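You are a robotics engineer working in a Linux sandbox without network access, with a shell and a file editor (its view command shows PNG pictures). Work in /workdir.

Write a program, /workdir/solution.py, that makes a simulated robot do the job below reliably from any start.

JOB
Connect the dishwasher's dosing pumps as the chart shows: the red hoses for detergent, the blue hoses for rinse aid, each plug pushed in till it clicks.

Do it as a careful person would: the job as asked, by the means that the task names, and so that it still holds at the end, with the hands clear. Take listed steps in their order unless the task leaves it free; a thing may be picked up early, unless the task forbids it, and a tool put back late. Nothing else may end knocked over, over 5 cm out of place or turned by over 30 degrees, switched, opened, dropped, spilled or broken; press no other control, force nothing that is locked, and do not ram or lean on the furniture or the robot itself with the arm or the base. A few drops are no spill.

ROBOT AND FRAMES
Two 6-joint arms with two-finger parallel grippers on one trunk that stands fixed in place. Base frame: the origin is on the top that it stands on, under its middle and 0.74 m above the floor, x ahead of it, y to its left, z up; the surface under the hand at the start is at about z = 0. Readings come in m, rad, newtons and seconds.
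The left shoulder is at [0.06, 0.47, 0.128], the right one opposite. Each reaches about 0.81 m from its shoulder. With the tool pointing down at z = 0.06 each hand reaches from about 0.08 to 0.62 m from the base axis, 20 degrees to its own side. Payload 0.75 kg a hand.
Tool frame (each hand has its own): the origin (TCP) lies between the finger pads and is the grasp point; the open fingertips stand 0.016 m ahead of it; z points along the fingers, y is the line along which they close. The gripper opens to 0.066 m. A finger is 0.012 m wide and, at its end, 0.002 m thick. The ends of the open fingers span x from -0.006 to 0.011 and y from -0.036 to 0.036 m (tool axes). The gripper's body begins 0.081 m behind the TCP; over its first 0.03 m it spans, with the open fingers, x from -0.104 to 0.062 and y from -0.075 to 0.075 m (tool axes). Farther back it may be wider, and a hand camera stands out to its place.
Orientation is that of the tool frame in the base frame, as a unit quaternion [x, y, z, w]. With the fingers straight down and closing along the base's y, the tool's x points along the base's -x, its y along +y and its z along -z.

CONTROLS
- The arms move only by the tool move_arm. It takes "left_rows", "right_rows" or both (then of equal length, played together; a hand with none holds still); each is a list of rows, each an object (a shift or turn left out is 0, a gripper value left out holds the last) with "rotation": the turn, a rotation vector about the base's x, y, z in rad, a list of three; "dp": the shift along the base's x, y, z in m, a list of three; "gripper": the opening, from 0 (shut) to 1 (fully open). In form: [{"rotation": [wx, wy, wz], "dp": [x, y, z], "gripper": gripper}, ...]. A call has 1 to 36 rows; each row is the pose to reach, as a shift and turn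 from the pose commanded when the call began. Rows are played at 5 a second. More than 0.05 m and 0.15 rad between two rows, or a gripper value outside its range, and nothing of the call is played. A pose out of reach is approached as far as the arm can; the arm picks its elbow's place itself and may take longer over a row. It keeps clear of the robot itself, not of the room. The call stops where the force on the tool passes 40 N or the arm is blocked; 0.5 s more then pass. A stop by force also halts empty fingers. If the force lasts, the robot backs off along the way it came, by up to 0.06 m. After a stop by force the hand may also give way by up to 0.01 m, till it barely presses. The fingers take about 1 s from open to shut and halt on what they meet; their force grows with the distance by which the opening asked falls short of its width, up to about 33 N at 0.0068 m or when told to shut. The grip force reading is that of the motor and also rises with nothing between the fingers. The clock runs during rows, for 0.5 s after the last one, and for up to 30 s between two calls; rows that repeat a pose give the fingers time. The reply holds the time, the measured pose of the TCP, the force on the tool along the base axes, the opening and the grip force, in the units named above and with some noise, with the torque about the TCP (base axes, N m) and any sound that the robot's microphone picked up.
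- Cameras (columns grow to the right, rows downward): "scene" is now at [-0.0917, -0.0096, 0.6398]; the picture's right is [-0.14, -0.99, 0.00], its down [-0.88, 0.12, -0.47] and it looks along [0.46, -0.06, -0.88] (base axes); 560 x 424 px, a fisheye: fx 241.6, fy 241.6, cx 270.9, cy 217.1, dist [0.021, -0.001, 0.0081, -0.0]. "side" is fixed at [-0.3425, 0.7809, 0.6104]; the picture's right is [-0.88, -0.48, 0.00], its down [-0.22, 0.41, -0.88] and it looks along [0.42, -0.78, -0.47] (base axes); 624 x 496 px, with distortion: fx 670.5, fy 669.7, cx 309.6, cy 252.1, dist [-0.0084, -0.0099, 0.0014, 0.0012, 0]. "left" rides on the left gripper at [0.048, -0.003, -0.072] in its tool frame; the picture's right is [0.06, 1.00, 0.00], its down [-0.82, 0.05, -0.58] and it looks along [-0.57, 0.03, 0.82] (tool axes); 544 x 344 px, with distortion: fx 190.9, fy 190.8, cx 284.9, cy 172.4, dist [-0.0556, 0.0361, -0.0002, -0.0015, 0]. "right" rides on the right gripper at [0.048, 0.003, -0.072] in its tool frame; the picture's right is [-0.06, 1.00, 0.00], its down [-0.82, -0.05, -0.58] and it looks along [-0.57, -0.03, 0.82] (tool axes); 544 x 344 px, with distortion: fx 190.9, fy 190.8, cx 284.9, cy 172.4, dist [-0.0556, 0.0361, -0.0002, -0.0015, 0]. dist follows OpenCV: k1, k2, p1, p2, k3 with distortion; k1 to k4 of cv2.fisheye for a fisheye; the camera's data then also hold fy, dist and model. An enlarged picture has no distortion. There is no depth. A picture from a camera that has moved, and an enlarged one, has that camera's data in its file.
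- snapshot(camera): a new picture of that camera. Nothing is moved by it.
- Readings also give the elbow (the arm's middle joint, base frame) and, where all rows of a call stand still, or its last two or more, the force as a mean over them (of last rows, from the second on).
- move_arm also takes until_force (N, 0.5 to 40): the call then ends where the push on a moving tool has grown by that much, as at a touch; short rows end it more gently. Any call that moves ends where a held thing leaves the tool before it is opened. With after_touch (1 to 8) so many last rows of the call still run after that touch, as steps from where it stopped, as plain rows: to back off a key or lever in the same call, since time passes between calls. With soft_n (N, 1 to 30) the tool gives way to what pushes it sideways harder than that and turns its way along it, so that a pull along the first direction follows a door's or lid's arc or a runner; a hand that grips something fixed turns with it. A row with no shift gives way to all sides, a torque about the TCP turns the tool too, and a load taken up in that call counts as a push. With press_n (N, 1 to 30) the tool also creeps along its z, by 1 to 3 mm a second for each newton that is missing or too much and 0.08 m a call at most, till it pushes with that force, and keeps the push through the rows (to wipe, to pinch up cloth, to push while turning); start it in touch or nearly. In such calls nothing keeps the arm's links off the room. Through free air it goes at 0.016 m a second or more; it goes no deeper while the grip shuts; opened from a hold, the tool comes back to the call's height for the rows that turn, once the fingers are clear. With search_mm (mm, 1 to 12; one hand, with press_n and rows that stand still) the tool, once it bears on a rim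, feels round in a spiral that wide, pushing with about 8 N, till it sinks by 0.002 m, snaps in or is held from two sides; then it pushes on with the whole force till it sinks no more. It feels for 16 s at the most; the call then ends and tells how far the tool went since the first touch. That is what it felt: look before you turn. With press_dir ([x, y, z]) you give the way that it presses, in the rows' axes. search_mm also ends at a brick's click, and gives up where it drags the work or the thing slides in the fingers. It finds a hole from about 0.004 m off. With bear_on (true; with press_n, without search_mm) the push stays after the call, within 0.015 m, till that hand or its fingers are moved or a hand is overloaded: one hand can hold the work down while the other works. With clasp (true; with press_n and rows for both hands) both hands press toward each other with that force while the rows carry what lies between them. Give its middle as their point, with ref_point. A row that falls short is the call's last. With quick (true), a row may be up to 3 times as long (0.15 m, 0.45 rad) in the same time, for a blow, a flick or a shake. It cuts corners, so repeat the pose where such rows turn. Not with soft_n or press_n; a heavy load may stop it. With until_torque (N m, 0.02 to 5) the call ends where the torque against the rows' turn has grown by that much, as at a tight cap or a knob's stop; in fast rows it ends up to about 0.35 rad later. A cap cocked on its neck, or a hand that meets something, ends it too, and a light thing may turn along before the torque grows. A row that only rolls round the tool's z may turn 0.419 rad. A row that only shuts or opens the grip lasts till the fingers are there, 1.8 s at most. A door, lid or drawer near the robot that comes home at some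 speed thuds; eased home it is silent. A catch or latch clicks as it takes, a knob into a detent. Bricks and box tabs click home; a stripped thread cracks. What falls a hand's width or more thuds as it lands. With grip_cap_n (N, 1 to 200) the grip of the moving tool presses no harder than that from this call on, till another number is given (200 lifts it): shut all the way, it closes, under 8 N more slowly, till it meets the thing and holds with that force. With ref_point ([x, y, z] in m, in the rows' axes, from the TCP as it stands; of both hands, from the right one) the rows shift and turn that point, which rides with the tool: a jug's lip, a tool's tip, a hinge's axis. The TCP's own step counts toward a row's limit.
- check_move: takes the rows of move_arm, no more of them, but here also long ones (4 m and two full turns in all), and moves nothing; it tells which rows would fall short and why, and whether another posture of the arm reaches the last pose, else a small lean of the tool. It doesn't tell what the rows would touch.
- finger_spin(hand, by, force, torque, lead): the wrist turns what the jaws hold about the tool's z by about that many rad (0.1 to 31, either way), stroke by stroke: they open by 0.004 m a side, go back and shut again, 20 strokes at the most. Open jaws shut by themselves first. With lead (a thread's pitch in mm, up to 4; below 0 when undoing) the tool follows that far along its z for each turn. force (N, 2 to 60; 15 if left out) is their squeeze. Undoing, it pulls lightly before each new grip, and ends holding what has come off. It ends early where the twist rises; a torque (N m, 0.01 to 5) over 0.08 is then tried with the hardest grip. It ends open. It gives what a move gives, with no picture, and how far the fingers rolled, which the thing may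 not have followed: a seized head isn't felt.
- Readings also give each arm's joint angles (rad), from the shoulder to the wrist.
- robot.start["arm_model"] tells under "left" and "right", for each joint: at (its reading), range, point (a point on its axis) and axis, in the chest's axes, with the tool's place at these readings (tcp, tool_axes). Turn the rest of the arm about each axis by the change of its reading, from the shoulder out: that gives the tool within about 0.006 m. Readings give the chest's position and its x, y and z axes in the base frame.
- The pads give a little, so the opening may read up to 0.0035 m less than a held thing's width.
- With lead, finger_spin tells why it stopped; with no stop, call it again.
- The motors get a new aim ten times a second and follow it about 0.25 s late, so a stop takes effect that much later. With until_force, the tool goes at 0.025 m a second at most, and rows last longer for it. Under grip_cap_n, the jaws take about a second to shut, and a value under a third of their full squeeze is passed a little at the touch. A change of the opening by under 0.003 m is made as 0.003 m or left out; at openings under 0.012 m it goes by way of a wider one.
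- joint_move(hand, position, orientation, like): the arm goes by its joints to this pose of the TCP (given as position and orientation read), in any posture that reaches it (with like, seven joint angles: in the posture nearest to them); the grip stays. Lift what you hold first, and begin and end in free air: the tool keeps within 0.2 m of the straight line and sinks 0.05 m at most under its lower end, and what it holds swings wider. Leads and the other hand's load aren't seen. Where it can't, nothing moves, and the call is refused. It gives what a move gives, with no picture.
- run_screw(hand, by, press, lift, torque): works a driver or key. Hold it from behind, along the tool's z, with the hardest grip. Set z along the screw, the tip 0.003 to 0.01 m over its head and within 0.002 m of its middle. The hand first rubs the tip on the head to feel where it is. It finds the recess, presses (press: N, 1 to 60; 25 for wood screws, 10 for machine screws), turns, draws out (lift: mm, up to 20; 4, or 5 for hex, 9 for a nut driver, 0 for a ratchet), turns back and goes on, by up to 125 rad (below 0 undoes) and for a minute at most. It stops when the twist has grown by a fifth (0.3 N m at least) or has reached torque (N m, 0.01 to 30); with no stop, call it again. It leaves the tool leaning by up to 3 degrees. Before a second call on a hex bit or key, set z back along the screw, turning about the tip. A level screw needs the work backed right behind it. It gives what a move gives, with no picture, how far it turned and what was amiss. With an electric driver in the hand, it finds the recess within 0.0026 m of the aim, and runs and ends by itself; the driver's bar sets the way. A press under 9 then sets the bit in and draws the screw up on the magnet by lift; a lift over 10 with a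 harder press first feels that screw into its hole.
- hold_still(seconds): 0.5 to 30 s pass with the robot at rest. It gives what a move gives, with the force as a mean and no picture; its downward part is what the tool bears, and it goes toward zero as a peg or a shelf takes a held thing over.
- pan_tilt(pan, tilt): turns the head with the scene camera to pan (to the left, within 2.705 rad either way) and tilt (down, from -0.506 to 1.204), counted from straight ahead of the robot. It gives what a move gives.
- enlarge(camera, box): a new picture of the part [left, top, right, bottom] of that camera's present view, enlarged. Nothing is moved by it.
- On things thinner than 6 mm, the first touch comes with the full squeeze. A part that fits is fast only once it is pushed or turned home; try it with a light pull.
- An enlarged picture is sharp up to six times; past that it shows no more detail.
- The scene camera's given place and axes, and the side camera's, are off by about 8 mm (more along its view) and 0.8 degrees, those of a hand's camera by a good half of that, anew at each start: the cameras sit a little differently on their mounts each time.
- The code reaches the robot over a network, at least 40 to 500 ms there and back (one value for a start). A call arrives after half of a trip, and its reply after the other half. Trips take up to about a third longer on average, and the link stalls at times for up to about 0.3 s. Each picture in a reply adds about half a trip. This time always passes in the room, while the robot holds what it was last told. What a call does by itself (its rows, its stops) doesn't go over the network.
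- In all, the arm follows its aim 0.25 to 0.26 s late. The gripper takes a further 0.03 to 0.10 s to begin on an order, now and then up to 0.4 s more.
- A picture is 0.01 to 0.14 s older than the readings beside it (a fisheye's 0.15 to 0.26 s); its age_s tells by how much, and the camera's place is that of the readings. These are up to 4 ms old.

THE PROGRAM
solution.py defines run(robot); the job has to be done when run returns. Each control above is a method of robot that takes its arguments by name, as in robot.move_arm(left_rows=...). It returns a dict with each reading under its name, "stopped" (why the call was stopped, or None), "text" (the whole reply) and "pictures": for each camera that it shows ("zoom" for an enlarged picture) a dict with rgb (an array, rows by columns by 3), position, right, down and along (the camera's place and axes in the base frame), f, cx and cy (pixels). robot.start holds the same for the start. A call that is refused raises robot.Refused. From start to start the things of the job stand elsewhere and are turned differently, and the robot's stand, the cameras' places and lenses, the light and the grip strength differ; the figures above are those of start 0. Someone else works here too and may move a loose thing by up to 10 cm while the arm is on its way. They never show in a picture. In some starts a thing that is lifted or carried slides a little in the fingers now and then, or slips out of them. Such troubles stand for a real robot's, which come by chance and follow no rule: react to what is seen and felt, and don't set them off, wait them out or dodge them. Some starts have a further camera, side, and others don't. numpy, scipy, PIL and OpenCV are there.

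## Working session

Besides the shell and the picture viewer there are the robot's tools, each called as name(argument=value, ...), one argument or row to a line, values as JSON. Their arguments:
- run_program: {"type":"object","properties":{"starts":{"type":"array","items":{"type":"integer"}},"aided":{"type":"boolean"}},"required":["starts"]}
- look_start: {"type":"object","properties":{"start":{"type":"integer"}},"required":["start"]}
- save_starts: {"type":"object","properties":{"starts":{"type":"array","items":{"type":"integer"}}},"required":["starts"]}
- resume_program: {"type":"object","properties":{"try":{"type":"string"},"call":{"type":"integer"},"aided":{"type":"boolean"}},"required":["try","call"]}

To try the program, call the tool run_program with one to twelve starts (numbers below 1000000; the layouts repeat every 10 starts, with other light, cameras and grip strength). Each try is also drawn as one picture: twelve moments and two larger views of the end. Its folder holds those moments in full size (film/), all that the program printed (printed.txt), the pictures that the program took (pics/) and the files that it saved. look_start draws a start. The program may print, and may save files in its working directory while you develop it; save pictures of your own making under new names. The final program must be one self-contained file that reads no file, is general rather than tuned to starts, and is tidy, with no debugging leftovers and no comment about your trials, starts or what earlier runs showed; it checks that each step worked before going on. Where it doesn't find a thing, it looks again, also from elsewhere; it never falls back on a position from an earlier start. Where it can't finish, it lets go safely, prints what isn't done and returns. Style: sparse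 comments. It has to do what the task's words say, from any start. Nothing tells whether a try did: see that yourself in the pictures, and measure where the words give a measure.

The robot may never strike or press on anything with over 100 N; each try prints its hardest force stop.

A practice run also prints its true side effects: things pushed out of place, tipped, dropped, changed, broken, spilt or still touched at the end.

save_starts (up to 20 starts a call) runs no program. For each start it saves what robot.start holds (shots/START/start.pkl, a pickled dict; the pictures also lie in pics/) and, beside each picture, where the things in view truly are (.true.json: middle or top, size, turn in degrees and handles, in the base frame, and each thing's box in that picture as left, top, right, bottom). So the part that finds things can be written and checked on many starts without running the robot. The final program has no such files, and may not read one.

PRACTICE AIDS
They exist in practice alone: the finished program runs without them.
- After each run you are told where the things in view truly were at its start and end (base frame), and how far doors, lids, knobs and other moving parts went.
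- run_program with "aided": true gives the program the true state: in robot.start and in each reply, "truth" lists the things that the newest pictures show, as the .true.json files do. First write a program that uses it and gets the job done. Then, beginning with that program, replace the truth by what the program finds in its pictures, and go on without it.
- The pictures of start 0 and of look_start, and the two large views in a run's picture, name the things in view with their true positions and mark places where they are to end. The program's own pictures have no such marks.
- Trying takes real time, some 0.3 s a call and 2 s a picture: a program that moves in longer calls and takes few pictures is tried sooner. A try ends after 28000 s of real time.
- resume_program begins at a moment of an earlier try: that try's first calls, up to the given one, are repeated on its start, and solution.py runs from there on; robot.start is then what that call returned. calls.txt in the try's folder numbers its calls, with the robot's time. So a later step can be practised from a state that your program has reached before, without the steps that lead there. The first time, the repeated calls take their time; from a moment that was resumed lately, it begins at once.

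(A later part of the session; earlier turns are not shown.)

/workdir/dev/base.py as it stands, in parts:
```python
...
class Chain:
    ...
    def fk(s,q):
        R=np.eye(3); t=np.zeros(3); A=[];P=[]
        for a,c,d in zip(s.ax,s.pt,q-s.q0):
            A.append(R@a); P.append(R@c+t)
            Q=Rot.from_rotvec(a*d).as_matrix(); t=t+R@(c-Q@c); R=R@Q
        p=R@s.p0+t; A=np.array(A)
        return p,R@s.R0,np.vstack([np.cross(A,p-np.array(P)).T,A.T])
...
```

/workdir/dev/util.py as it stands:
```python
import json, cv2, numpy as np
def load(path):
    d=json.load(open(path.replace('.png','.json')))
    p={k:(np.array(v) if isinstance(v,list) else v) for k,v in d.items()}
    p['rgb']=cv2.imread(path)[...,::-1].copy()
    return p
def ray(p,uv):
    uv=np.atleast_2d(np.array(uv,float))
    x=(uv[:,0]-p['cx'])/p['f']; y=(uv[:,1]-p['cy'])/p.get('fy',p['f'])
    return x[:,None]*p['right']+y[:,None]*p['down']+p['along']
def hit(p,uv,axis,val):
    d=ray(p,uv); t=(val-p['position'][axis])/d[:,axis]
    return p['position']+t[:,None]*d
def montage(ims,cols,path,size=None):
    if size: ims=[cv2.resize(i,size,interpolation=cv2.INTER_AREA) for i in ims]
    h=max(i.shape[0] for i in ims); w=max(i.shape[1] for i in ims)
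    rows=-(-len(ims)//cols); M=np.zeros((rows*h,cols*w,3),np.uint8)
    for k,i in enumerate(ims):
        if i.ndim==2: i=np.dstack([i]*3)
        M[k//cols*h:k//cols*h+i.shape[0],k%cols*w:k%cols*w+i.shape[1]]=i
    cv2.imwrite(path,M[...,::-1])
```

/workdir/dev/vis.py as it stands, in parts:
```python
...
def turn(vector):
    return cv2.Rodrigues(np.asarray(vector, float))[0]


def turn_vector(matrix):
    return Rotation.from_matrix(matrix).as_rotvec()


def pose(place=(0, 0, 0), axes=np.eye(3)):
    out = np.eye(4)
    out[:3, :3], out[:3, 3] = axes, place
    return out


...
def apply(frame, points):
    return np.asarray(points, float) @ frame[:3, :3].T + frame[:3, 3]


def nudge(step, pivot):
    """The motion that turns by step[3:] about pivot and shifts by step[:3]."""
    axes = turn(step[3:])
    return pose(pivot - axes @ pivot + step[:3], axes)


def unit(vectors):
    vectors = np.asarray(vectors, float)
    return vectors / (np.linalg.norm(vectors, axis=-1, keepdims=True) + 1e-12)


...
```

```bash
cd /workdir; cat > dev/v1.py <<'E'
import sys,pickle; sys.path.insert(0,'dev')
from util import *
am,log=pickle.load(open('runs/009_start0/log.pkl','rb'))
ims=[l[2][1]['rgb'][::-1,::-1] for l in log if l[0]=='leftport']+[l[2][0]['rgb'][::-1,::-1] for l in log if l[0]=='leftport'][2:]
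montage(ims,3,'pics/a.png')
import json
for s in range(10):
    th=json.load(open(f'shots/{s}/pics/000_scene.true.json'))['things']
    print(s,' '.join(f"{t['name'][0]}({t['centre'][0]*1000:.0f},{t['centre'][1]*1000:.0f},{(t['yaw']+90+180)%360-180:.0f})" for t in th if 'plug' in t['name']))
E
python3 dev/v1.py
```

```text
0 r(201,345,14) r(219,275,14) r(199,170,-13) r(183,100,-13) b(240,-293,-25) b(209,-359,-25) b(250,70,-4) b(244,-1,-4)
1 r(184,352,17) r(205,283,17) r(197,154,1) r(198,82,1) b(242,-247,0) b(243,-319,0) b(171,-31,30) b(207,-94,30)
2 r(91,282,11) r(106,211,11) r(160,104,-20) r(135,36,-20) b(159,-218,12) b(174,-288,12) b(216,-49,11) b(230,-119,11)
3 r(168,278,-20) r(143,210,-20) r(215,162,-23) r(187,95,-23) b(159,-255,0) b(159,-327,0) b(252,-126,-30) b(216,-188,-30)
4 r(124,274,-21) r(98,207,-21) r(214,67,-33) r(175,7,-33) b(173,-253,-2) b(171,-324,-2) b(254,-45,-11) b(240,-116,-11)
5 r(225,274,17) r(247,205,17) r(260,105,-6) r(252,33,-6) b(158,-240,174) b(143,-260,132) b(249,-16,13) b(254,-84,14)
6 r(81,336,35) r(123,277,36) r(143,164,16) r(163,94,16) b(156,-276,-4) b(151,-348,-4) b(134,-51,35) b(175,-110,35)
7 r(208,377,28) r(241,313,28) r(269,118,-15) r(251,49,-15) b(175,-241,-2) b(172,-313,-2) b(230,-102,-21) b(204,-169,-21)
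8 r(221,333,28) r(254,270,28) r(257,172,11) r(271,101,11) b(216,-272,-12) b(201,-342,-12) b(183,-68,7) b(191,-140,7)
9 r(67,284,28) r(95,202,24) r(236,208,-16) r(216,139,-16) b(187,-190,2) b(189,-262,2) b(236,-9,14) b(254,-79,14)
```

View /workdir/pics/a.png

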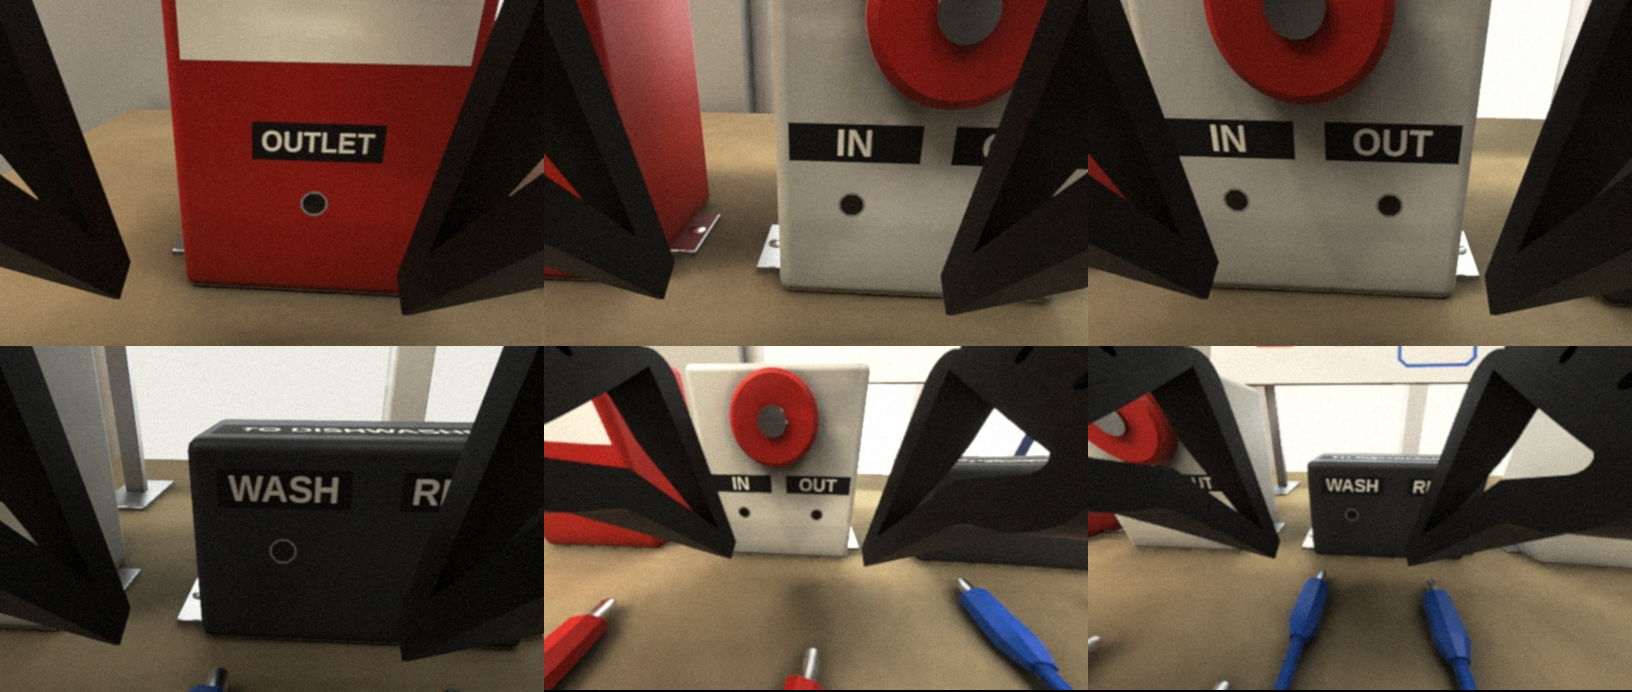

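```bash
cd /workdir; ls runs/005_start0/pics | tr '\n' ' '; cat > dev/v2.py <<'E'
import sys,pickle,glob; sys.path.insert(0,'dev')
from util import *
fs=sorted(glob.glob('runs/005_start0/pics/02[6-9]*.png')+glob.glob('runs/005_start0/pics/03[0-6]*.png'))
print(fs)
montage([load(f)['rgb'][::-1,::-1] for f in fs if 'scene' not in f][:6],3,'pics/a.png')
E
python3 dev/v2.py; python3 - <<'E'
import pickle
l=pickle.load(open('/workdir/runs/007_start0/log.pkl','rb'))
print(type(l),len(l)); print(l[1][:2] if isinstance(l,tuple) else l[:2])
E
```

```text
000_left.json 000_left.png 000_right.json 000_right.png 000_scene.json 000_scene.png 000_side.json 000_side.png 008_left.json 008_left.png 009_zoom.json 009_zoom.png 014_left.json 014_left.png 015_zoom.json 015_zoom.png 019_left.json 019_left.png 020_zoom.json 020_zoom.png 023_left.json 023_left.png 024_zoom.json 024_zoom.png 026_left.json 026_left.png 027_zoom.json 027_zoom.png 034_left.json 034_left.png 035_zoom.json 035_zoom.png 036_zoom.json 036_zoom.png 037_zoom.json 037_zoom.png ['runs/005_start0/pics/026_left.png', 'runs/005_start0/pics/027_zoom.png', 'runs/005_start0/pics/034_left.png', 'runs/005_start0/pics/035_zoom.png', 'runs/005_start0/pics/036_zoom.png']
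<class 'list'> 108
[('left', 0.35, array([ 1.04832547, -0.54835733,  2.72646608, -0.64358683,  0.79985153,
        1.47226501]), array([ 1.05542054, -0.59371441,  2.73546848, -0.63490979,  0.82025149,
        1.44991966]), array([ 1.056, -0.593,  2.735, -0.635,  0.822,  1.452]), array([-5.7,  3.1,  2.9]), 7.1), ('left', 0.35, array([ 1.05432547, -0.54235733,  2.72046608, -0.63758683,  0.80585153,
        1.47826501]), array([ 1.06060257, -0.58832931,  2.73326447, -0.62900984,  0.82355638,
        1.46144864]), array([ 1.061, -0.586,  2.735, -0.632,  0.82 ,  1.464]), array([-0.4,  8.4, -4. ]), 7.9)]
```

View /workdir/pics/a.png

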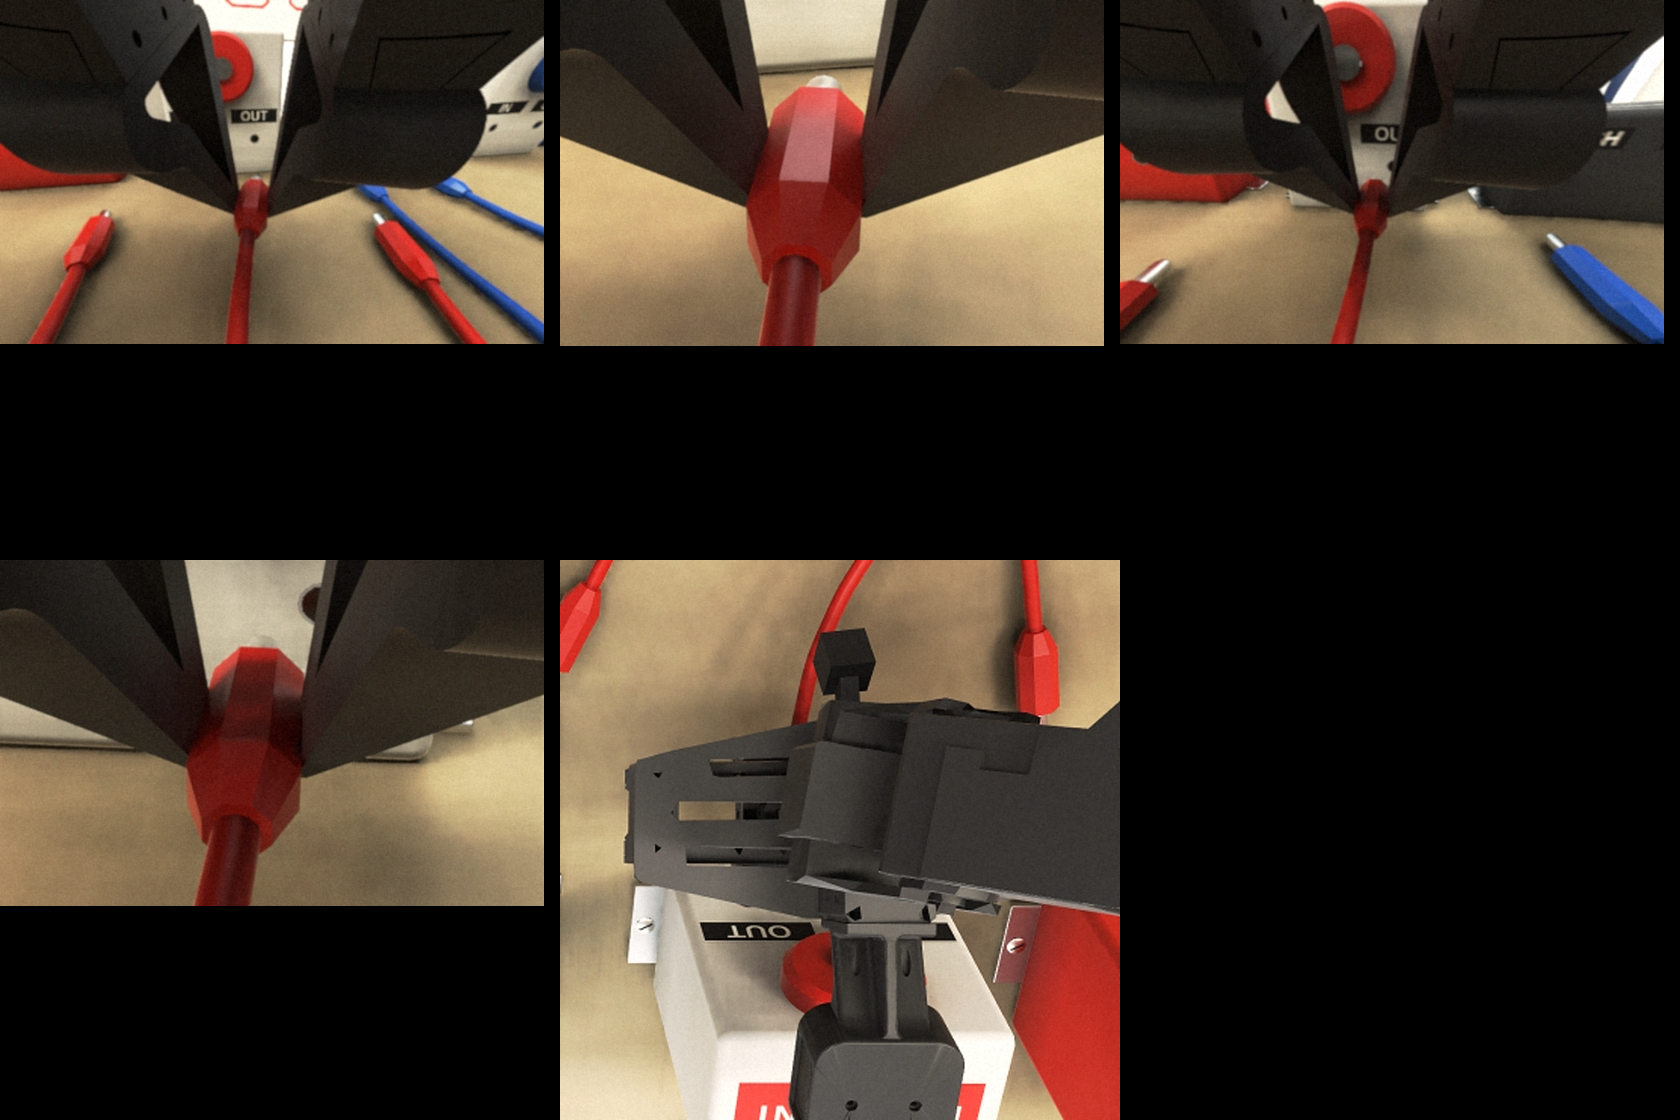

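```bash
cd /workdir; cat > dev/k1.py <<'E'
import sys,pickle; sys.path.insert(0,'dev')
from base import *
for s in (0,13,27):
    l=pickle.load(open(f'runs/007_start{s}/log.pkl','rb'))
    st=pickle.load(open(f'shots/{s%20}/start.pkl','rb')) if s<20 else None
    if st is None: continue
    for h in ('left','right'):
        C=Chain(st,h); L=[x for x in l if x[0]==h]
        # F = first three of J^-T Kp e  -> regress
        A=[];b=[]
        for key in set(x[1] for x in L):
            LL=[x for x in L if x[1]==key]
            a=np.array([np.linalg.inv(C.fk(x[3])[2].T)[:3]*(x[2]-x[3]) for x in LL]); f=np.array([x[5] for x in LL])
            A.append((a-a.mean(0)).reshape(-1,6)); b.append((f-f.mean(0)).ravel())
            e=np.array([x[2]-x[3] for x in LL])*1000
            print(s,h,key,'mid',((e.max(0)+e.min(0))/2).round(1),'half',((e.max(0)-e.min(0))/2).round(1))
        A=np.concatenate(A); b=np.concatenate(b); k=np.linalg.lstsq(A,b,rcond=None)[0]; print('Kp',k,(A@k-b).std(),b.std())
print(st['arm_model']['left'])
E
python3 dev/k1.py; cat runs/006_start0/printed.txt | head -30
```

```text
0 left 0.35 mid [ -4.3  34.2  -6.6  -5.9 -20.4  18.6] half [13.  14.5 11.6 12.9 11.4 20.2]
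0 left 0.05 mid [ -5.7  -1.8 -17.3  12.    3.1  -9.9] half [ 5.3 21.1 12.9 10.2 10.9  8.3]
Kp [ -77.644   -96.3429 -216.3022  -10.3897  -24.4002   32.2513] 2.029229112085183 6.690523190741037
0 right -0.17 mid [ -6.9  24.3 -18.    6.5  -8.6   2.5] half [ 4.9 18.2 13.6 10.2  8.3  8.9]
Kp [-184.1429 -118.2444 -199.948   -36.3176   24.2076   57.4151] 1.8220813921913501 6.54401271134578
13 left 0.35 mid [ -7.2  27.8  -3.7  -4.4 -20.4  12.2] half [ 8.3 16.4 11.1 11.4  6.8 14.8]
13 left 0.05 mid [ -6.1  -7.5 -10.3   9.6  -2.7  -5.7] half [ 5.  20.  11.   8.9  7.2  7.2]
Kp [-104.5878 -110.129  -256.1363  -48.541    50.6101   48.4613] 2.151398242187677 7.020697007505268
13 right -0.17 mid [ -7.4  25.7 -19.    3.4  -7.8   4.5] half [ 5.6 17.  13.3  8.   7.5  9.1]
Kp [-127.686  -150.8009 -182.847   -83.2439  -35.0163   33.8857] 1.7139683699399644 6.647178498873395
left cmd [0.264  0.1583 0.0478] err [-3.   4.3  2.7] rot [ 0.4 -0.6 -0.6] F [-4.2 11.5  0.6] w 0.0137 None
    ([0.272, 0.167, 0.038], -90.0, 90)
left cmd [0.265  0.1577 0.0488] err [-2.9  3.8  2.1] rot [ 0.29 -0.6  -0.63] F [-4.5 11.2  0.1] w 0.0137 None
    ([0.273, 0.166, 0.039], -90.0, 90)
left cmd [0.2649 0.1582 0.0494] err [-2.4  3.3  1.6] rot [ 0.29 -0.49 -0.63] F [-2.6  7.2 -0.5] w 0.0137 None
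    ([0.273, 0.166, 0.039], -90.0, 90)
left cmd [0.2644 0.1587 0.0499] err [-1.9  2.7  1.1] rot [ 0.29 -0.49 -0.63] F [-0.2  0.7  0.3] w 0.0137 None
    ([0.273, 0.166, 0.039], -90.0, 90)
left cmd [0.2639 0.1593 0.0504] err [-1.5  2.2  0.6] rot [ 0.26 -0.49 -0.52] F [ 1.2 -2.  -1.8] w 0.0137 None
    ([0.273, 0.166, 0.039], -90.0, 90)
plug ([0.273, 0.166, 0.039], -90.0, 90) tcp [0.2624 0.1615 0.051 ]
left cmd [0.2759 0.1593 0.0504] err [-10.6   4.5   0.6] rot [ 0.62  0.09 -0.55] F [-14.3  11.4   2.3] w 0.0137 None
([0.276, 0.168, 0.039], -90.0, 89)
plug ([0.276, 0.168, 0.039], -90.0, 89) tcp [0.2653 0.1638 0.051 ]
left cmd [0.2809 0.1593 0.0504] err [-15.2   2.9  -0.7] rot [ 0.37  0.57 -0.49] F [-23.3  14.6   5.7] w 0.0137 None
([0.276, 0.167, 0.038], -89.0, 89) []
left cmd [0.2859 0.1593 0.0504] err [-20.3   2.4  -1.1] rot [ 0.18  0.93 -0.66] F [-28.7  16.    6. ] w 0.0137 None
([0.276, 0.166, 0.037], -89.0, 88) []
left cmd [0.2909 0.1593 0.0504] err [-24.5   1.8  -3.1] rot [ 0.32  1.51 -0.75] F [-35.2  18.2   7.9] w 0.0137 None
([0.276, 0.165, 0.035], -90.0, 91) []
left cmd [0.2959 0.1593 0.0504] err [-29.4   1.3  -3.6] rot [ 0.18  1.76 -0.66] F [ 1.4 -1.9 -0.3] w 0.0137 stopped in row 3 (left hand): the force on the tool passed its limit at 40 N (the readings are from after the stop); the commanded pose is now the measured one
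([0.276, 0.165, 0.035], -90.0, 91) []
left cmd [0.3009 0.1593 0.0504] err [-34.7   1.4  -3.8] rot [ 0.27  1.76 -1.  ] F [-7.2  1.9  2.7] w 0.0137 None
([0.276, 0.165, 0.035], -90.0, 91) []
left cmd [0.3059 0.1593 0.0504] err [-39.5   1.4  -4.2] rot [ 0.33  2.09 -1.22] F [-14.9   7.4   2. ] w 0.0137 None
([0.276, 0.165, 0.034], -91.0, 91) []
t: 39.6
left_position: [0.2664, 0.1607, 0.0462]
left_orientation: [0.011, 0.97, 0.0, 0.241]
left_wrist_force: [-14.9, 7.4, 2.0]Traceback (most recent call last):
  File "/workdir/dev/k1.py", line 18, in <module>
    print(st['arm_model']['left'])
          ~~^^^^^^^^^^^^^
TypeError: 'NoneType' object is not subscriptable
```

```bash
mkdir -p /workdir/src; cd /workdir; cp dev/vis.py src/a_vis.py; cat > src/c_arm.py <<'E'


def difference(a, b):
    return np.append(a[:3, 3] - b[:3, 3], turn_vector(a[:3, :3] @ b[:3, :3].T))


def moved(frame, step):
    return pose(frame[:3, 3] + step[:3], turn(step[3:]) @ frame[:3, :3])


class Arm:
    """One arm. Its joints are soft and stick, so each aim leads its joint by the width of that play."""

    JOINTS = [0, 1, 3, 4, 5, 6]

    def __init__(self, robot, side):
        self.robot, self.side = robot, side
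        model = robot.start["arm_model"][side]
        chest = np.array(robot.start["chest position"])
        self.rest = np.array(model["at"])[self.JOINTS]
        self.hinges = np.array(model["point"])[self.JOINTS] + chest
        self.axes = unit(np.array(model["axis"])[self.JOINTS])
        self.rest_tcp = np.array(model["tcp"]) + chest
        self.read(robot.start)
        self.aim = self.tool
        self.sag = np.zeros(6)

    def read(self, reply):
        self.tool = pose(reply[self.side + "_position"],
                         Rotation.from_quat(reply[self.side + "_orientation"]).as_matrix())
        self.joints = np.array(reply[self.side + "_joint angles"])[self.JOINTS]
        self.width = reply[self.side + "_width"]
        self.force = np.array(reply[self.side + "_wrist_force"])

    def jacobian(self, joints):
        frame, axes, hinges = np.eye(4), [], []
        for axis, hinge, angle in zip(self.axes, self.hinges, joints - self.rest):
            axes.append(frame[:3, :3] @ axis)
            hinges.append(apply(frame, hinge))
            frame = frame @ nudge(np.append(np.zeros(3), axis * angle), hinge)
        return np.vstack([np.cross(axes, apply(frame, self.rest_tcp) - np.array(hinges)).T, np.transpose(axes)])

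    def play(self):
        reach = np.linalg.norm(self.tool[:2, 3] - self.hinges[0, :2])
        return np.array([0.002, 0.006 + 0.022 * reach, 0.008, 0.004, 0.0035, 0.0015])

    def lead(self):
        return np.linalg.solve(self.jacobian(self.joints), difference(self.aim, self.tool))

    def send(self, aims, gripper=None, **options):
        rows = []
        for aim in aims:
            step = difference(aim, self.aim)
            rows.append({"dp": step[:3].tolist(), "rotation": step[3:].tolist()})
            if gripper is not None:
                rows[-1]["gripper"] = gripper
        reply = self.robot.move_arm(**{self.side + "_rows": rows}, **options)
        self.read(reply)
        self.aim = aims[-1]
        return reply

    def go(self, goal, gripper=None, pace=0.03):
        whole = difference(goal, self.tool)
        count = int(max(np.linalg.norm(whole[:3]) / pace, np.linalg.norm(whole[3:]) / 0.1)) + 1
        joints, lead, play, aims = self.joints.copy(), self.lead(), self.play(), []
        start, way = self.joints, np.zeros(6)
        for i in range(count):
            change = np.linalg.solve(self.jacobian(joints), whole / count)
            joints = joints + change
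            way = np.sign(change) * (abs(change) > 0.0008)
            lead = self.sag + way * play
            aims.append(moved(moved(self.tool, whole * (i + 1) / count), self.jacobian(joints) @ lead))
        reply = self.send(aims + aims[-1:], gripper)
        lead = self.lead()
        went = abs(self.joints - start) > 0.001
        self.sag = np.clip(self.sag, lead - play, lead + play)
        self.sag = np.where(went & (way != 0), lead - way * play, self.sag)
        return reply
E
cat > dev/tap.py <<'E'


import pickle, time
np.set_printoptions(precision=1, suppress=True, linewidth=200)
LOG = []
class Tap:
    def __init__(self, robot):
        self._r = robot; self.start = robot.start; self.Refused = robot.Refused; self.last = robot.start
        LOG.append(('start', {}, {k: v for k, v in robot.start.items() if k != 'pictures'}))
    def __getattr__(self, name):
        f = getattr(self._r, name)
        def call(**kw):
            r = f(**kw); self.last = r
            LOG.append((name, kw, {k: v for k, v in r.items() if k != 'pictures'}))
            return r
        return call
def dump():
    pickle.dump(LOG, open('log.pkl', 'wb'))
def ori(yaw, tilt):
    return turn(Z*np.radians(yaw)) @ turn(-Y*np.radians(tilt)) @ np.diag([-1., 1, -1])
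E
cat > dev/e1.py <<'E'
def run(robot):
    robot=Tap(robot); rng=np.random.default_rng(1)
    try:
      for side,sg in (('left',1),('right',-1)):
        A=Arm(robot,side)
        A.go(pose([0.2,0.3*sg,0.2],ori(0,30)))
        for p in ([0.23,0.34*sg,0.06],[0.23,0.04*sg,0.06],[0.13,0.22*sg,0.06]):
            g=pose(p,ori(0,30)); out=[]
            for k in range(3):
                A.go(g); out.append(str(difference(A.tool,g)[:3]*1000))
            print(side,p,*out)
            for k in range(5):
                g=moved(g,np.r_[rng.normal(size=3)*0.003,0,0,0]); out=[]
                for k in range(3):
                    A.go(g); out.append(str(difference(A.tool,g)[:3]*1000))
                print('   ',*out)
        A.go(pose([0.2,0.3*sg,0.2],ori(0,30)))
    finally: dump()
E
cat > build.py <<'E'
import sys,glob
parts=sorted(glob.glob('/workdir/src/*.py'))
if len(sys.argv)>1: parts+=['/workdir/dev/tap.py']+[f'/workdir/dev/{a}.py' for a in sys.argv[1:]]
text=''.join(open(p).read() for p in parts)
compile(text,'solution','exec'); open('/workdir/solution.py','w').write(text)
open('/workdir/dev/sol.py','w').write(''.join(open(p).read() for p in sorted(glob.glob('/workdir/src/*.py'))))
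E
python3 build.py e1
```

```text
(no output)
```

run_program(
  starts=[0],
)

```text
start 0: the program ran to its end; ended at 126 s after 112 calls; force stops 0; side effects: none; picture: runs/010_start0/film.png
truly, at the start (base frame, m): red hose middle [0.1, 0.283, 0.004]; red hose plug middle [0.201, 0.345, 0.007], turned -76.0 degrees; red hose plug middle [0.219, 0.275, 0.007], turned -76.0 degrees; red hose middle [0.081, 0.16, 0.004]; red hose plug middle [0.199, 0.17, 0.007], turned -103.0 degrees; red hose plug middle [0.183, 0.1, 0.007], turned -103.0 degrees; blue hose middle [0.122, -0.278, 0.004]; blue hose plug middle [0.24, -0.293, 0.007], turned -115.0 degrees; blue hose plug middle [0.209, -0.359, 0.007], turned -115.0 degrees; blue hose middle [0.134, 0.043, 0.004]; blue hose plug middle [0.25, 0.07, 0.007], turned -94.0 degrees; blue hose plug middle [0.244, -0.001, 0.007], turned -94.0 degrees
truly, at the end (base frame, m): red hose middle [0.1, 0.283, 0.004]; red hose plug middle [0.201, 0.345, 0.007], turned -76.0 degrees; red hose plug middle [0.219, 0.275, 0.007], turned -76.0 degrees; red hose middle [0.081, 0.16, 0.004]; red hose plug middle [0.199, 0.17, 0.007], turned -103.0 degrees; red hose plug middle [0.183, 0.1, 0.007], turned -103.0 degrees; blue hose middle [0.122, -0.278, 0.004]; blue hose plug middle [0.24, -0.293, 0.007], turned -115.0 degrees; blue hose plug middle [0.209, -0.359, 0.007], turned -115.0 degrees; blue hose middle [0.134, 0.043, 0.004]; blue hose plug middle [0.25, 0.07, 0.007], turned -94.0 degrees; blue hose plug middle [0.244, -0.001, 0.007], turned -94.0 degrees
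left [0.23, 0.34, 0.06] [-1.9  6.1 -0.8] [ 1.5 -0.3  0.7] [ 0.2  0.9 -0.7]
    [-1.  -0.8  0. ] [ 0.4  0.5 -0.2] [-0.4  0.2 -0.2]
    [ 1.  -1.1  0.2] [-0.4  0.   0.9] [-1.1 -0.6 -0.7]
    [0.3 0.6 0.8] [ 0.2  0.7 -0.7] [-0.1 -0.3  0.8]
    [ 0.2 -0.4 -0.3] [-0.6  0.6  0.4] [ 1.3  0.1 -0.2]
    [0.  0.3 1.2] [-0.4  0.4 -2. ] [-0.6 -1.4  1.6]
left [0.23, 0.04, 0.06] [  2.4   2.4 -18.7] [-0.3 -0.8 -3.7] [0.6 1.1 0.4]
    [-1.8 -1.   0.4] [-0.1  0.6  1.3] [ 0.5 -0.4  1.5]
    [1.6 0.6 1. ] [-0.3  0.7 -1.2] [-1.6 -0.4 -0.9]
    [ 0.8 -0.6  0.6] [-1.1  0.3 -0.7] [ 1.  -0.7  2.6]
    [ 1.   0.9 -0.6] [ 0.3  0.1 -0.2] [-0.8 -1.6  0.6]
    [ 1.4  0.2 -1.5] [-0.9  0.6 -0.6] [0.4 0.7 0.2]
left [0.13, 0.22, 0.06] [-0.6  0.9  7.9] [ 0.2  1.1 -1.8] [-1.  -1.9  1.2]
    [ 0.5 -1.8  0.1] [ 0.1  0.6 -0.6] [-0.4  0.3 -0.4]
    [ 0.5  2.5 -1.1] [-0.5 -1.7  0. ] [ 0.7  1.6 -0.7]
    [-0.4 -0.3  0. ] [-0.6  0.   0. ] [ 0.7  1.3 -0.7]
    [ 0.7 -2.3  2. ] [-0.5  0.8 -1.2] [ 0.  -2.   0.7]
    [0.2 1.5 0.4] [ 0.5  0.1 -0.4] [-0.1 -0.   0.2]
right [0.23, -0.34, 0.06] [-4.9 -4.7  1.5] [-0.1  0.  -1.7] [-0.7 -0.6 -0.6]
    [1.1 0.4 0.2] [-0.4 -0.8  0.3] [ 0.9 -0.8 -0.8]
    [-0.6 -1.1 -1.6] [0.7 1.7 0.7] [-0.2 -1.2 -0.5]
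    [ 0.1  0.9 -0.3] [0.1 0.  1.5] [-0.6 -1.5 -0.7]
    [-0.3  1.   1.1] [ 1.4 -0.4 -0.3] [ 0.4  0.1 -0.1]
    [-1.1  2.   0.3] [-0.6 -0.3 -0.3] [ 0.6 -0.1 -0.2]
right [0.23, -0.04, 0.06] [  1.5  -0.7 -20.5] [-2.   1.1 -3.4] [0.3 0.3 0.9]
    [-0.1  1.   2.3] [ 0.7 -0.2 -0.4] [ 0.3  0.3 -0.6]
    [-0.4 -1.3  0.1] [ 0.1 -1.2 -0.2] [-1.1  1.2 -1. ]
    [ 1.2 -1.6 -0. ] [-0.2  0.2  0.1] [-0.7  0.3 -0. ]
    [-0.1 -0.6  0.8] [-0.  -0.2 -1.3] [ 0.1 -1.6 -1.1]
    [0.4 2.1 2.5] [0.3 1.  0.7] [-0.8 -1.3 -1.4]
right [0.13, -0.22, 0.06] [-3.9  3.8  9.3] [ 0.  -0.3 -0.3] [ 0.3  0.  -0.3]
    [-1.  -0.4 -0.1] [ 0.2 -0.2 -0.1] [ 0.5  0.2 -0.4]
    [-0.5 -0.   0.2] [ 1.1 -0.8  0. ] [-0.1  1.  -0.1]
    [ 0.8 -0.3  0.4] [-1.   0.9 -0.7] [ 0.2 -1.6  0.1]
    [0.4 0.3 1.4] [-0.8 -0.5 -0.4] [ 0.7 -0.1 -0.1]
    [-0.2  0.1 -0.1] [ 0.8 -0.5  0. ] [-1.4  0.6  0.2]
```

```bash
cd /workdir; cat > dev/k2.py <<'E'
import sys,pickle; sys.path.insert(0,'dev')
from sol import *
np.set_printoptions(precision=1,suppress=True,linewidth=200)
L=pickle.load(open(sys.argv[1]+'/log.pkl','rb'))
class R: pass
r=R(); r.start=L[0][2]
for side in ('left','right'):
    A=Arm(r,side); D=[]
    for n,kw,rep in L[1:]:
        if side+'_rows' not in kw: continue
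        rows=kw[side+'_rows']; q0=A.joints; t0=A.tool; l0=A.lead()
        A.aim=moved(A.aim,np.r_[rows[-1]['dp'],rows[-1]['rotation']]); cmd=A.lead(); A.read(rep); Jm=A.jacobian(A.joints)
        D.append(dict(l0=l0,cmd=cmd,l1=A.lead(),dq=np.linalg.solve(Jm,difference(A.tool,t0)),dq2=A.joints-q0,tau=Jm.T@np.r_[rep[side+'_wrist_force'],rep[side+'_torque']],J=Jm,p=A.tool[:3,3],n=len(rows),q=A.joints))
    g=lambda k:np.array([d[k] for d in D])
    # tau_j = -K_j (l1_j - (J^-1 off)_j) + c_j
    from scipy.optimize import least_squares
    Ji=np.linalg.inv(g('J')); reach=np.linalg.norm(g('p')[:,:2]-A.hinges[0,:2],axis=1)
    def res(x): return ((g('tau')+x[:6]*(g('l1')-Ji@x[6:12]))-x[12:18]-np.outer(reach,x[18:24]))
    o=least_squares(lambda x:np.r_[res(x).ravel(),x[12:]*0.05],np.r_[50,200,200,10,30,10,np.zeros(18)])
    print(side,'K',o.x[:6],'off',o.x[6:12]*1000,'c',o.x[12:18]*1000,o.x[18:]*1000,'res',res(o.x).std(0)*1000,g('tau').std(0)*1000)
    if side=='left':
      for d in D[2:38]:
        print('cmd',(d['cmd']-np.linalg.solve(d['J'],o.x[6:12]))*1000,'dq',d['dq']*1000,'l1',(d['l1']-np.linalg.solve(d['J'],o.x[6:12]))*1000)
E
python3 dev/k2.py runs/010_start0
```

```text
left K [ 69.5  10.7 414.4   0.2  -1.4  -0. ] off [-128.2  127.7  -85.5  613.7  773.   272.7] c [ 1311.1  -557.9 -4583.9  -334.1    78.     -2.5] [-2515.8  2080.8 13477.4   772.3  1677.9    -5.6] res [ 992.5  869.5 1150.7  574.7 1874.    63.1] [1049.7  913.6 3304.7  580.1 1901.4   63.1]
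cmd [    0.     -3.8   -29.  -1080.5  -667.6   855.9] dq [ -8.4  15.9 -16.5   1.  -17.7  -6.6] l1 [    9.8   -20.9   -12.8 -1080.4  -647.9   862.1]
cmd [   22.1   -36.6     4.8 -1073.1  -628.8   866.2] dq [ 3.6  2.3  2.9  2.   3.8 10.7] l1 [   18.3   -38.7     1.9 -1074.8  -632.9   855.2]
cmd [    4.2   -58.2     4.6 -1051.1  -647.2   817.9] dq [ -4.7 -13.5   1.2   8.6   2.3 -18.5] l1 [    8.8   -44.7     3.4 -1059.5  -649.6   836.2]
cmd [    3.    -32.      5.3 -1078.9  -657.4   845.9] dq [-8.1 -0.7  2.9 -7.  -5.  -5.3] l1 [   11.3   -31.1     2.4 -1072.4  -652.3   851.9]
cmd [   20.9   -22.2   -15.7 -1064.8  -637.7   852. ] dq [ 5.7  1.7 -1.9  2.7  5.9 -2. ] l1 [   14.9   -23.9   -13.8 -1067.3  -643.8   853.7]
cmd [   27.6   -68.     10.9 -1034.1  -633.1   833.4] dq [  7.6 -20.9   5.4  10.   11.2   6.3] l1 [   20.3   -47.3     5.4 -1044.1  -644.    827.3]
cmd [   22.9   -45.4    10.3 -1066.6  -632.1   832.4] dq [ 13.1 -11.5   7.3  -9.2   8.1  10.2] l1 [   10.    -33.8     3.  -1057.   -640.1   822.2]
cmd [    5.5   -17.2   -19.  -1019.6  -647.8   791.9] dq [-4.2 13.3 -7.3 16.7  1.5 -6.8] l1 [   10.1   -30.8   -11.9 -1035.7  -648.6   798. ]
cmd [    9.8   -62.5    13.2 -1053.8  -634.6   793.8] dq [  9.1 -22.8   9.3 -14.8  13.8  -6.2] l1 [    0.5   -39.9     4.1 -1038.7  -648.4   799.6]
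cmd [  -6.5  -26.7  -15.3 -989.8 -678.8  771.1] dq [-18.9   4.   -2.8  23.6 -11.   -7.5] l1 [   13.2   -30.6   -12.4 -1012.3  -667.2   777.9]
cmd [   21.8   -41.6     7.6 -1059.4  -654.2   805.8] dq [ 14.8  -7.3   3.3 -15.4   3.9  -1.3] l1 [    6.7   -34.2     4.5 -1044.1  -658.1   807. ]
cmd [  -2.   -20.3  -20.7 -997.7 -650.7  773. ] dq [-6.7  7.6 -8.8  6.5  6.1 -2.8] l1 [    4.8   -28.3   -12.  -1003.9  -656.4   775.4]
cmd [   0.4  -53.5    7.  -997.7 -674.4  764.6] dq [ -1.6 -12.3   4.2   5.4   0.8  -3.4] l1 [    1.7   -41.1     2.9 -1002.9  -675.4   767.6]
cmd [   -0.6   -13.5   -14.5 -1019.9  -679.7   776.4] dq [-8.5 10.3 -3.5 -4.1 -7.3 -8.3] l1 [    8.6   -24.1   -11.2 -1015.8  -671.6   785.2]
cmd [   34.9   -44.8    11.9 -1031.6  -647.8   815.7] dq [22.6 -9.7  6.8 -1.3  9.2 18.3] l1 [   12.6   -34.7     5.  -1030.2  -657.1   797.7]
cmd [   16.6   -14.8    -5.2 -1036.2  -647.6   814.2] dq [ 1.9 18.   0.5 -3.6 -4.1 16.1] l1 [   14.5   -32.6    -6.2 -1032.4  -643.6   797.6]
cmd [    6.5   -53.4   -11.7 -1017.3  -655.7   773.2] dq [  2.  -17.4  -3.2   7.7   2.7  -4.8] l1 [    4.4   -35.3    -8.4 -1025.3  -659.    778.5]
cmd [  980.1  1372.2  -693.8 -1468.8  -544.1  2062.8] dq [   97.1   884.9 -1424.6   203.3   505.9  -310.5] l1 [    9.7   -20.9    -9.  -1004.2  -492.7   604.8]
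cmd [  14.5  -83.6  -24.2 -945.4 -488.6  524.8] dq [  4.6 -18.3 -29.2  22.3  38.3 -23.4] l1 [   9.9  -60.7   -0.8 -970.1 -524.7  550.5]
cmd [   6.1  -71.    24.7 -985.3 -537.8  561.6] dq [  0.1 -13.6  10.   -9.   -0.6   8.2] l1 [   5.9  -57.2   13.9 -976.2 -536.9  553. ]
cmd [  -0.4  -22.    -2.3 -971.9 -549.7  547.8] dq [ -1.2   0.    1.    5.  -13.5  -6.3] l1 [   0.8  -22.    -3.3 -976.5 -536.2  553.8]
cmd [  -3.2  -18.4   -5.6 -982.5 -523.3  556.3] dq [-1.5 -1.4  1.3 -6.4  5.9  0.2] l1 [  -1.7  -16.9   -7.1 -976.2 -529.3  556. ]
cmd [  -2.5  -14.8  -10.5 -956.8 -544.2  548.1] dq [-3.6  1.3 -5.3  7.9 -1.1 -0.2] l1 [   1.2  -16.    -5.2 -964.7 -543.   548.4]
cmd [  12.9  -12.6    2.4 -974.8 -526.8  554.4] dq [ 3.5  0.6  1.6 -2.4  1.6  2.9] l1 [   9.4  -13.2    0.7 -972.4 -528.4  551.5]
cmd [  14.3  -11.9   -7.7 -968.2 -517.8  554.3] dq [ 5.8  8.9 -5.6 -0.9 11.4  2.1] l1 [   8.4  -20.7   -2.3 -967.3 -529.2  552.1]
cmd [   1.9  -57.5   14.7 -969.4 -550.   551.6] dq [  0.2  -5.    5.    4.7 -12.2   0.9] l1 [   1.6  -52.4    9.7 -973.9 -537.9  550.7]
cmd [  -1.4  -66.9   25.1 -983.4 -526.5  550.8] dq [ -0.7 -15.5  12.  -10.2   5.4   0.2] l1 [  -0.8  -51.1   12.2 -973.  -531.6  549.8]
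cmd [  -0.   -55.5   14.  -956.9 -542.8  544. ] dq [-1.1 -2.8  4.9 13.5 -4.9 -2.2] l1 [   1.   -52.7    9.3 -970.3 -537.8  546.2]
cmd [   1.8  -17.1   -9.2 -979.8 -530.5  543.4] dq [-1.2 -1.1 -7.7 -6.8  7.2 -4. ] l1 [   3.1  -15.9   -1.7 -973.  -537.8  547.3]
cmd [  26.7   -0.7  -16.5 -966.  -513.1  558.9] dq [ 17.6  15.  -12.6   7.7   8.2  14.1] l1 [   8.6  -15.3   -4.8 -973.6 -521.3  544.1]
cmd [  11.5  -12.2   -8.  -986.4 -511.6  549.3] dq [ 5.1  2.  -1.7 -8.9  3.4  0.6] l1 [   6.4  -14.2   -6.4 -977.5 -515.1  548.6]
cmd [   3.1  -34.1   -8.1 -955.1 -526.9  535.2] dq [-1.3  0.7 -8.1 13.7  1.2  1.8] l1 [   4.4  -34.6    0.1 -969.  -528.1  533.8]
cmd [   9.8  -51.6   26.  -993.9 -515.2  551.2] dq [  2.6   0.9   8.7 -15.6   2.4   2.2] l1 [   7.2  -52.6   17.5 -978.3 -517.6  548.8]
cmd [   7.3  -61.3   18.3 -956.2 -525.7  535.1] dq [ 0.7 -6.6  3.4 12.4 -2.5  2.4] l1 [   6.6  -54.7   14.8 -968.6 -523.2  532.9]
cmd [   5.4  -19.6   -0.9 -983.  -519.9  535.6] dq [-0.4  0.  -0.7 -6.8  2.2 -1.9] l1 [   5.9  -19.6   -0.2 -976.2 -522.1  537.5]
cmd [  166.2  -594.7   921.5 -1229.9  -424.1  1020.5] dq [ 450.2 -546.3  570.4  106.8  172.5  355.4] l1 [   14.3   -25.9     4.1 -1137.3  -205.4   662.7]
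right K [ 32.9  40.7 356.5  -0.1  11.3   0. ] off [  44.6 -177.5   14.9 -782.3 -220.3 -501.2] c [  1253.4   -508.4    -58.1   -199.5 -10985.3     33.2] [-3241.    820.   7675.2   957.9  2365.9   -84.9] res [ 855.7 1115.4 1431.1  579.9 1635.7   48.9] [ 919.7 1251.3 3225.8  589.3 1697.5   50.2]
```

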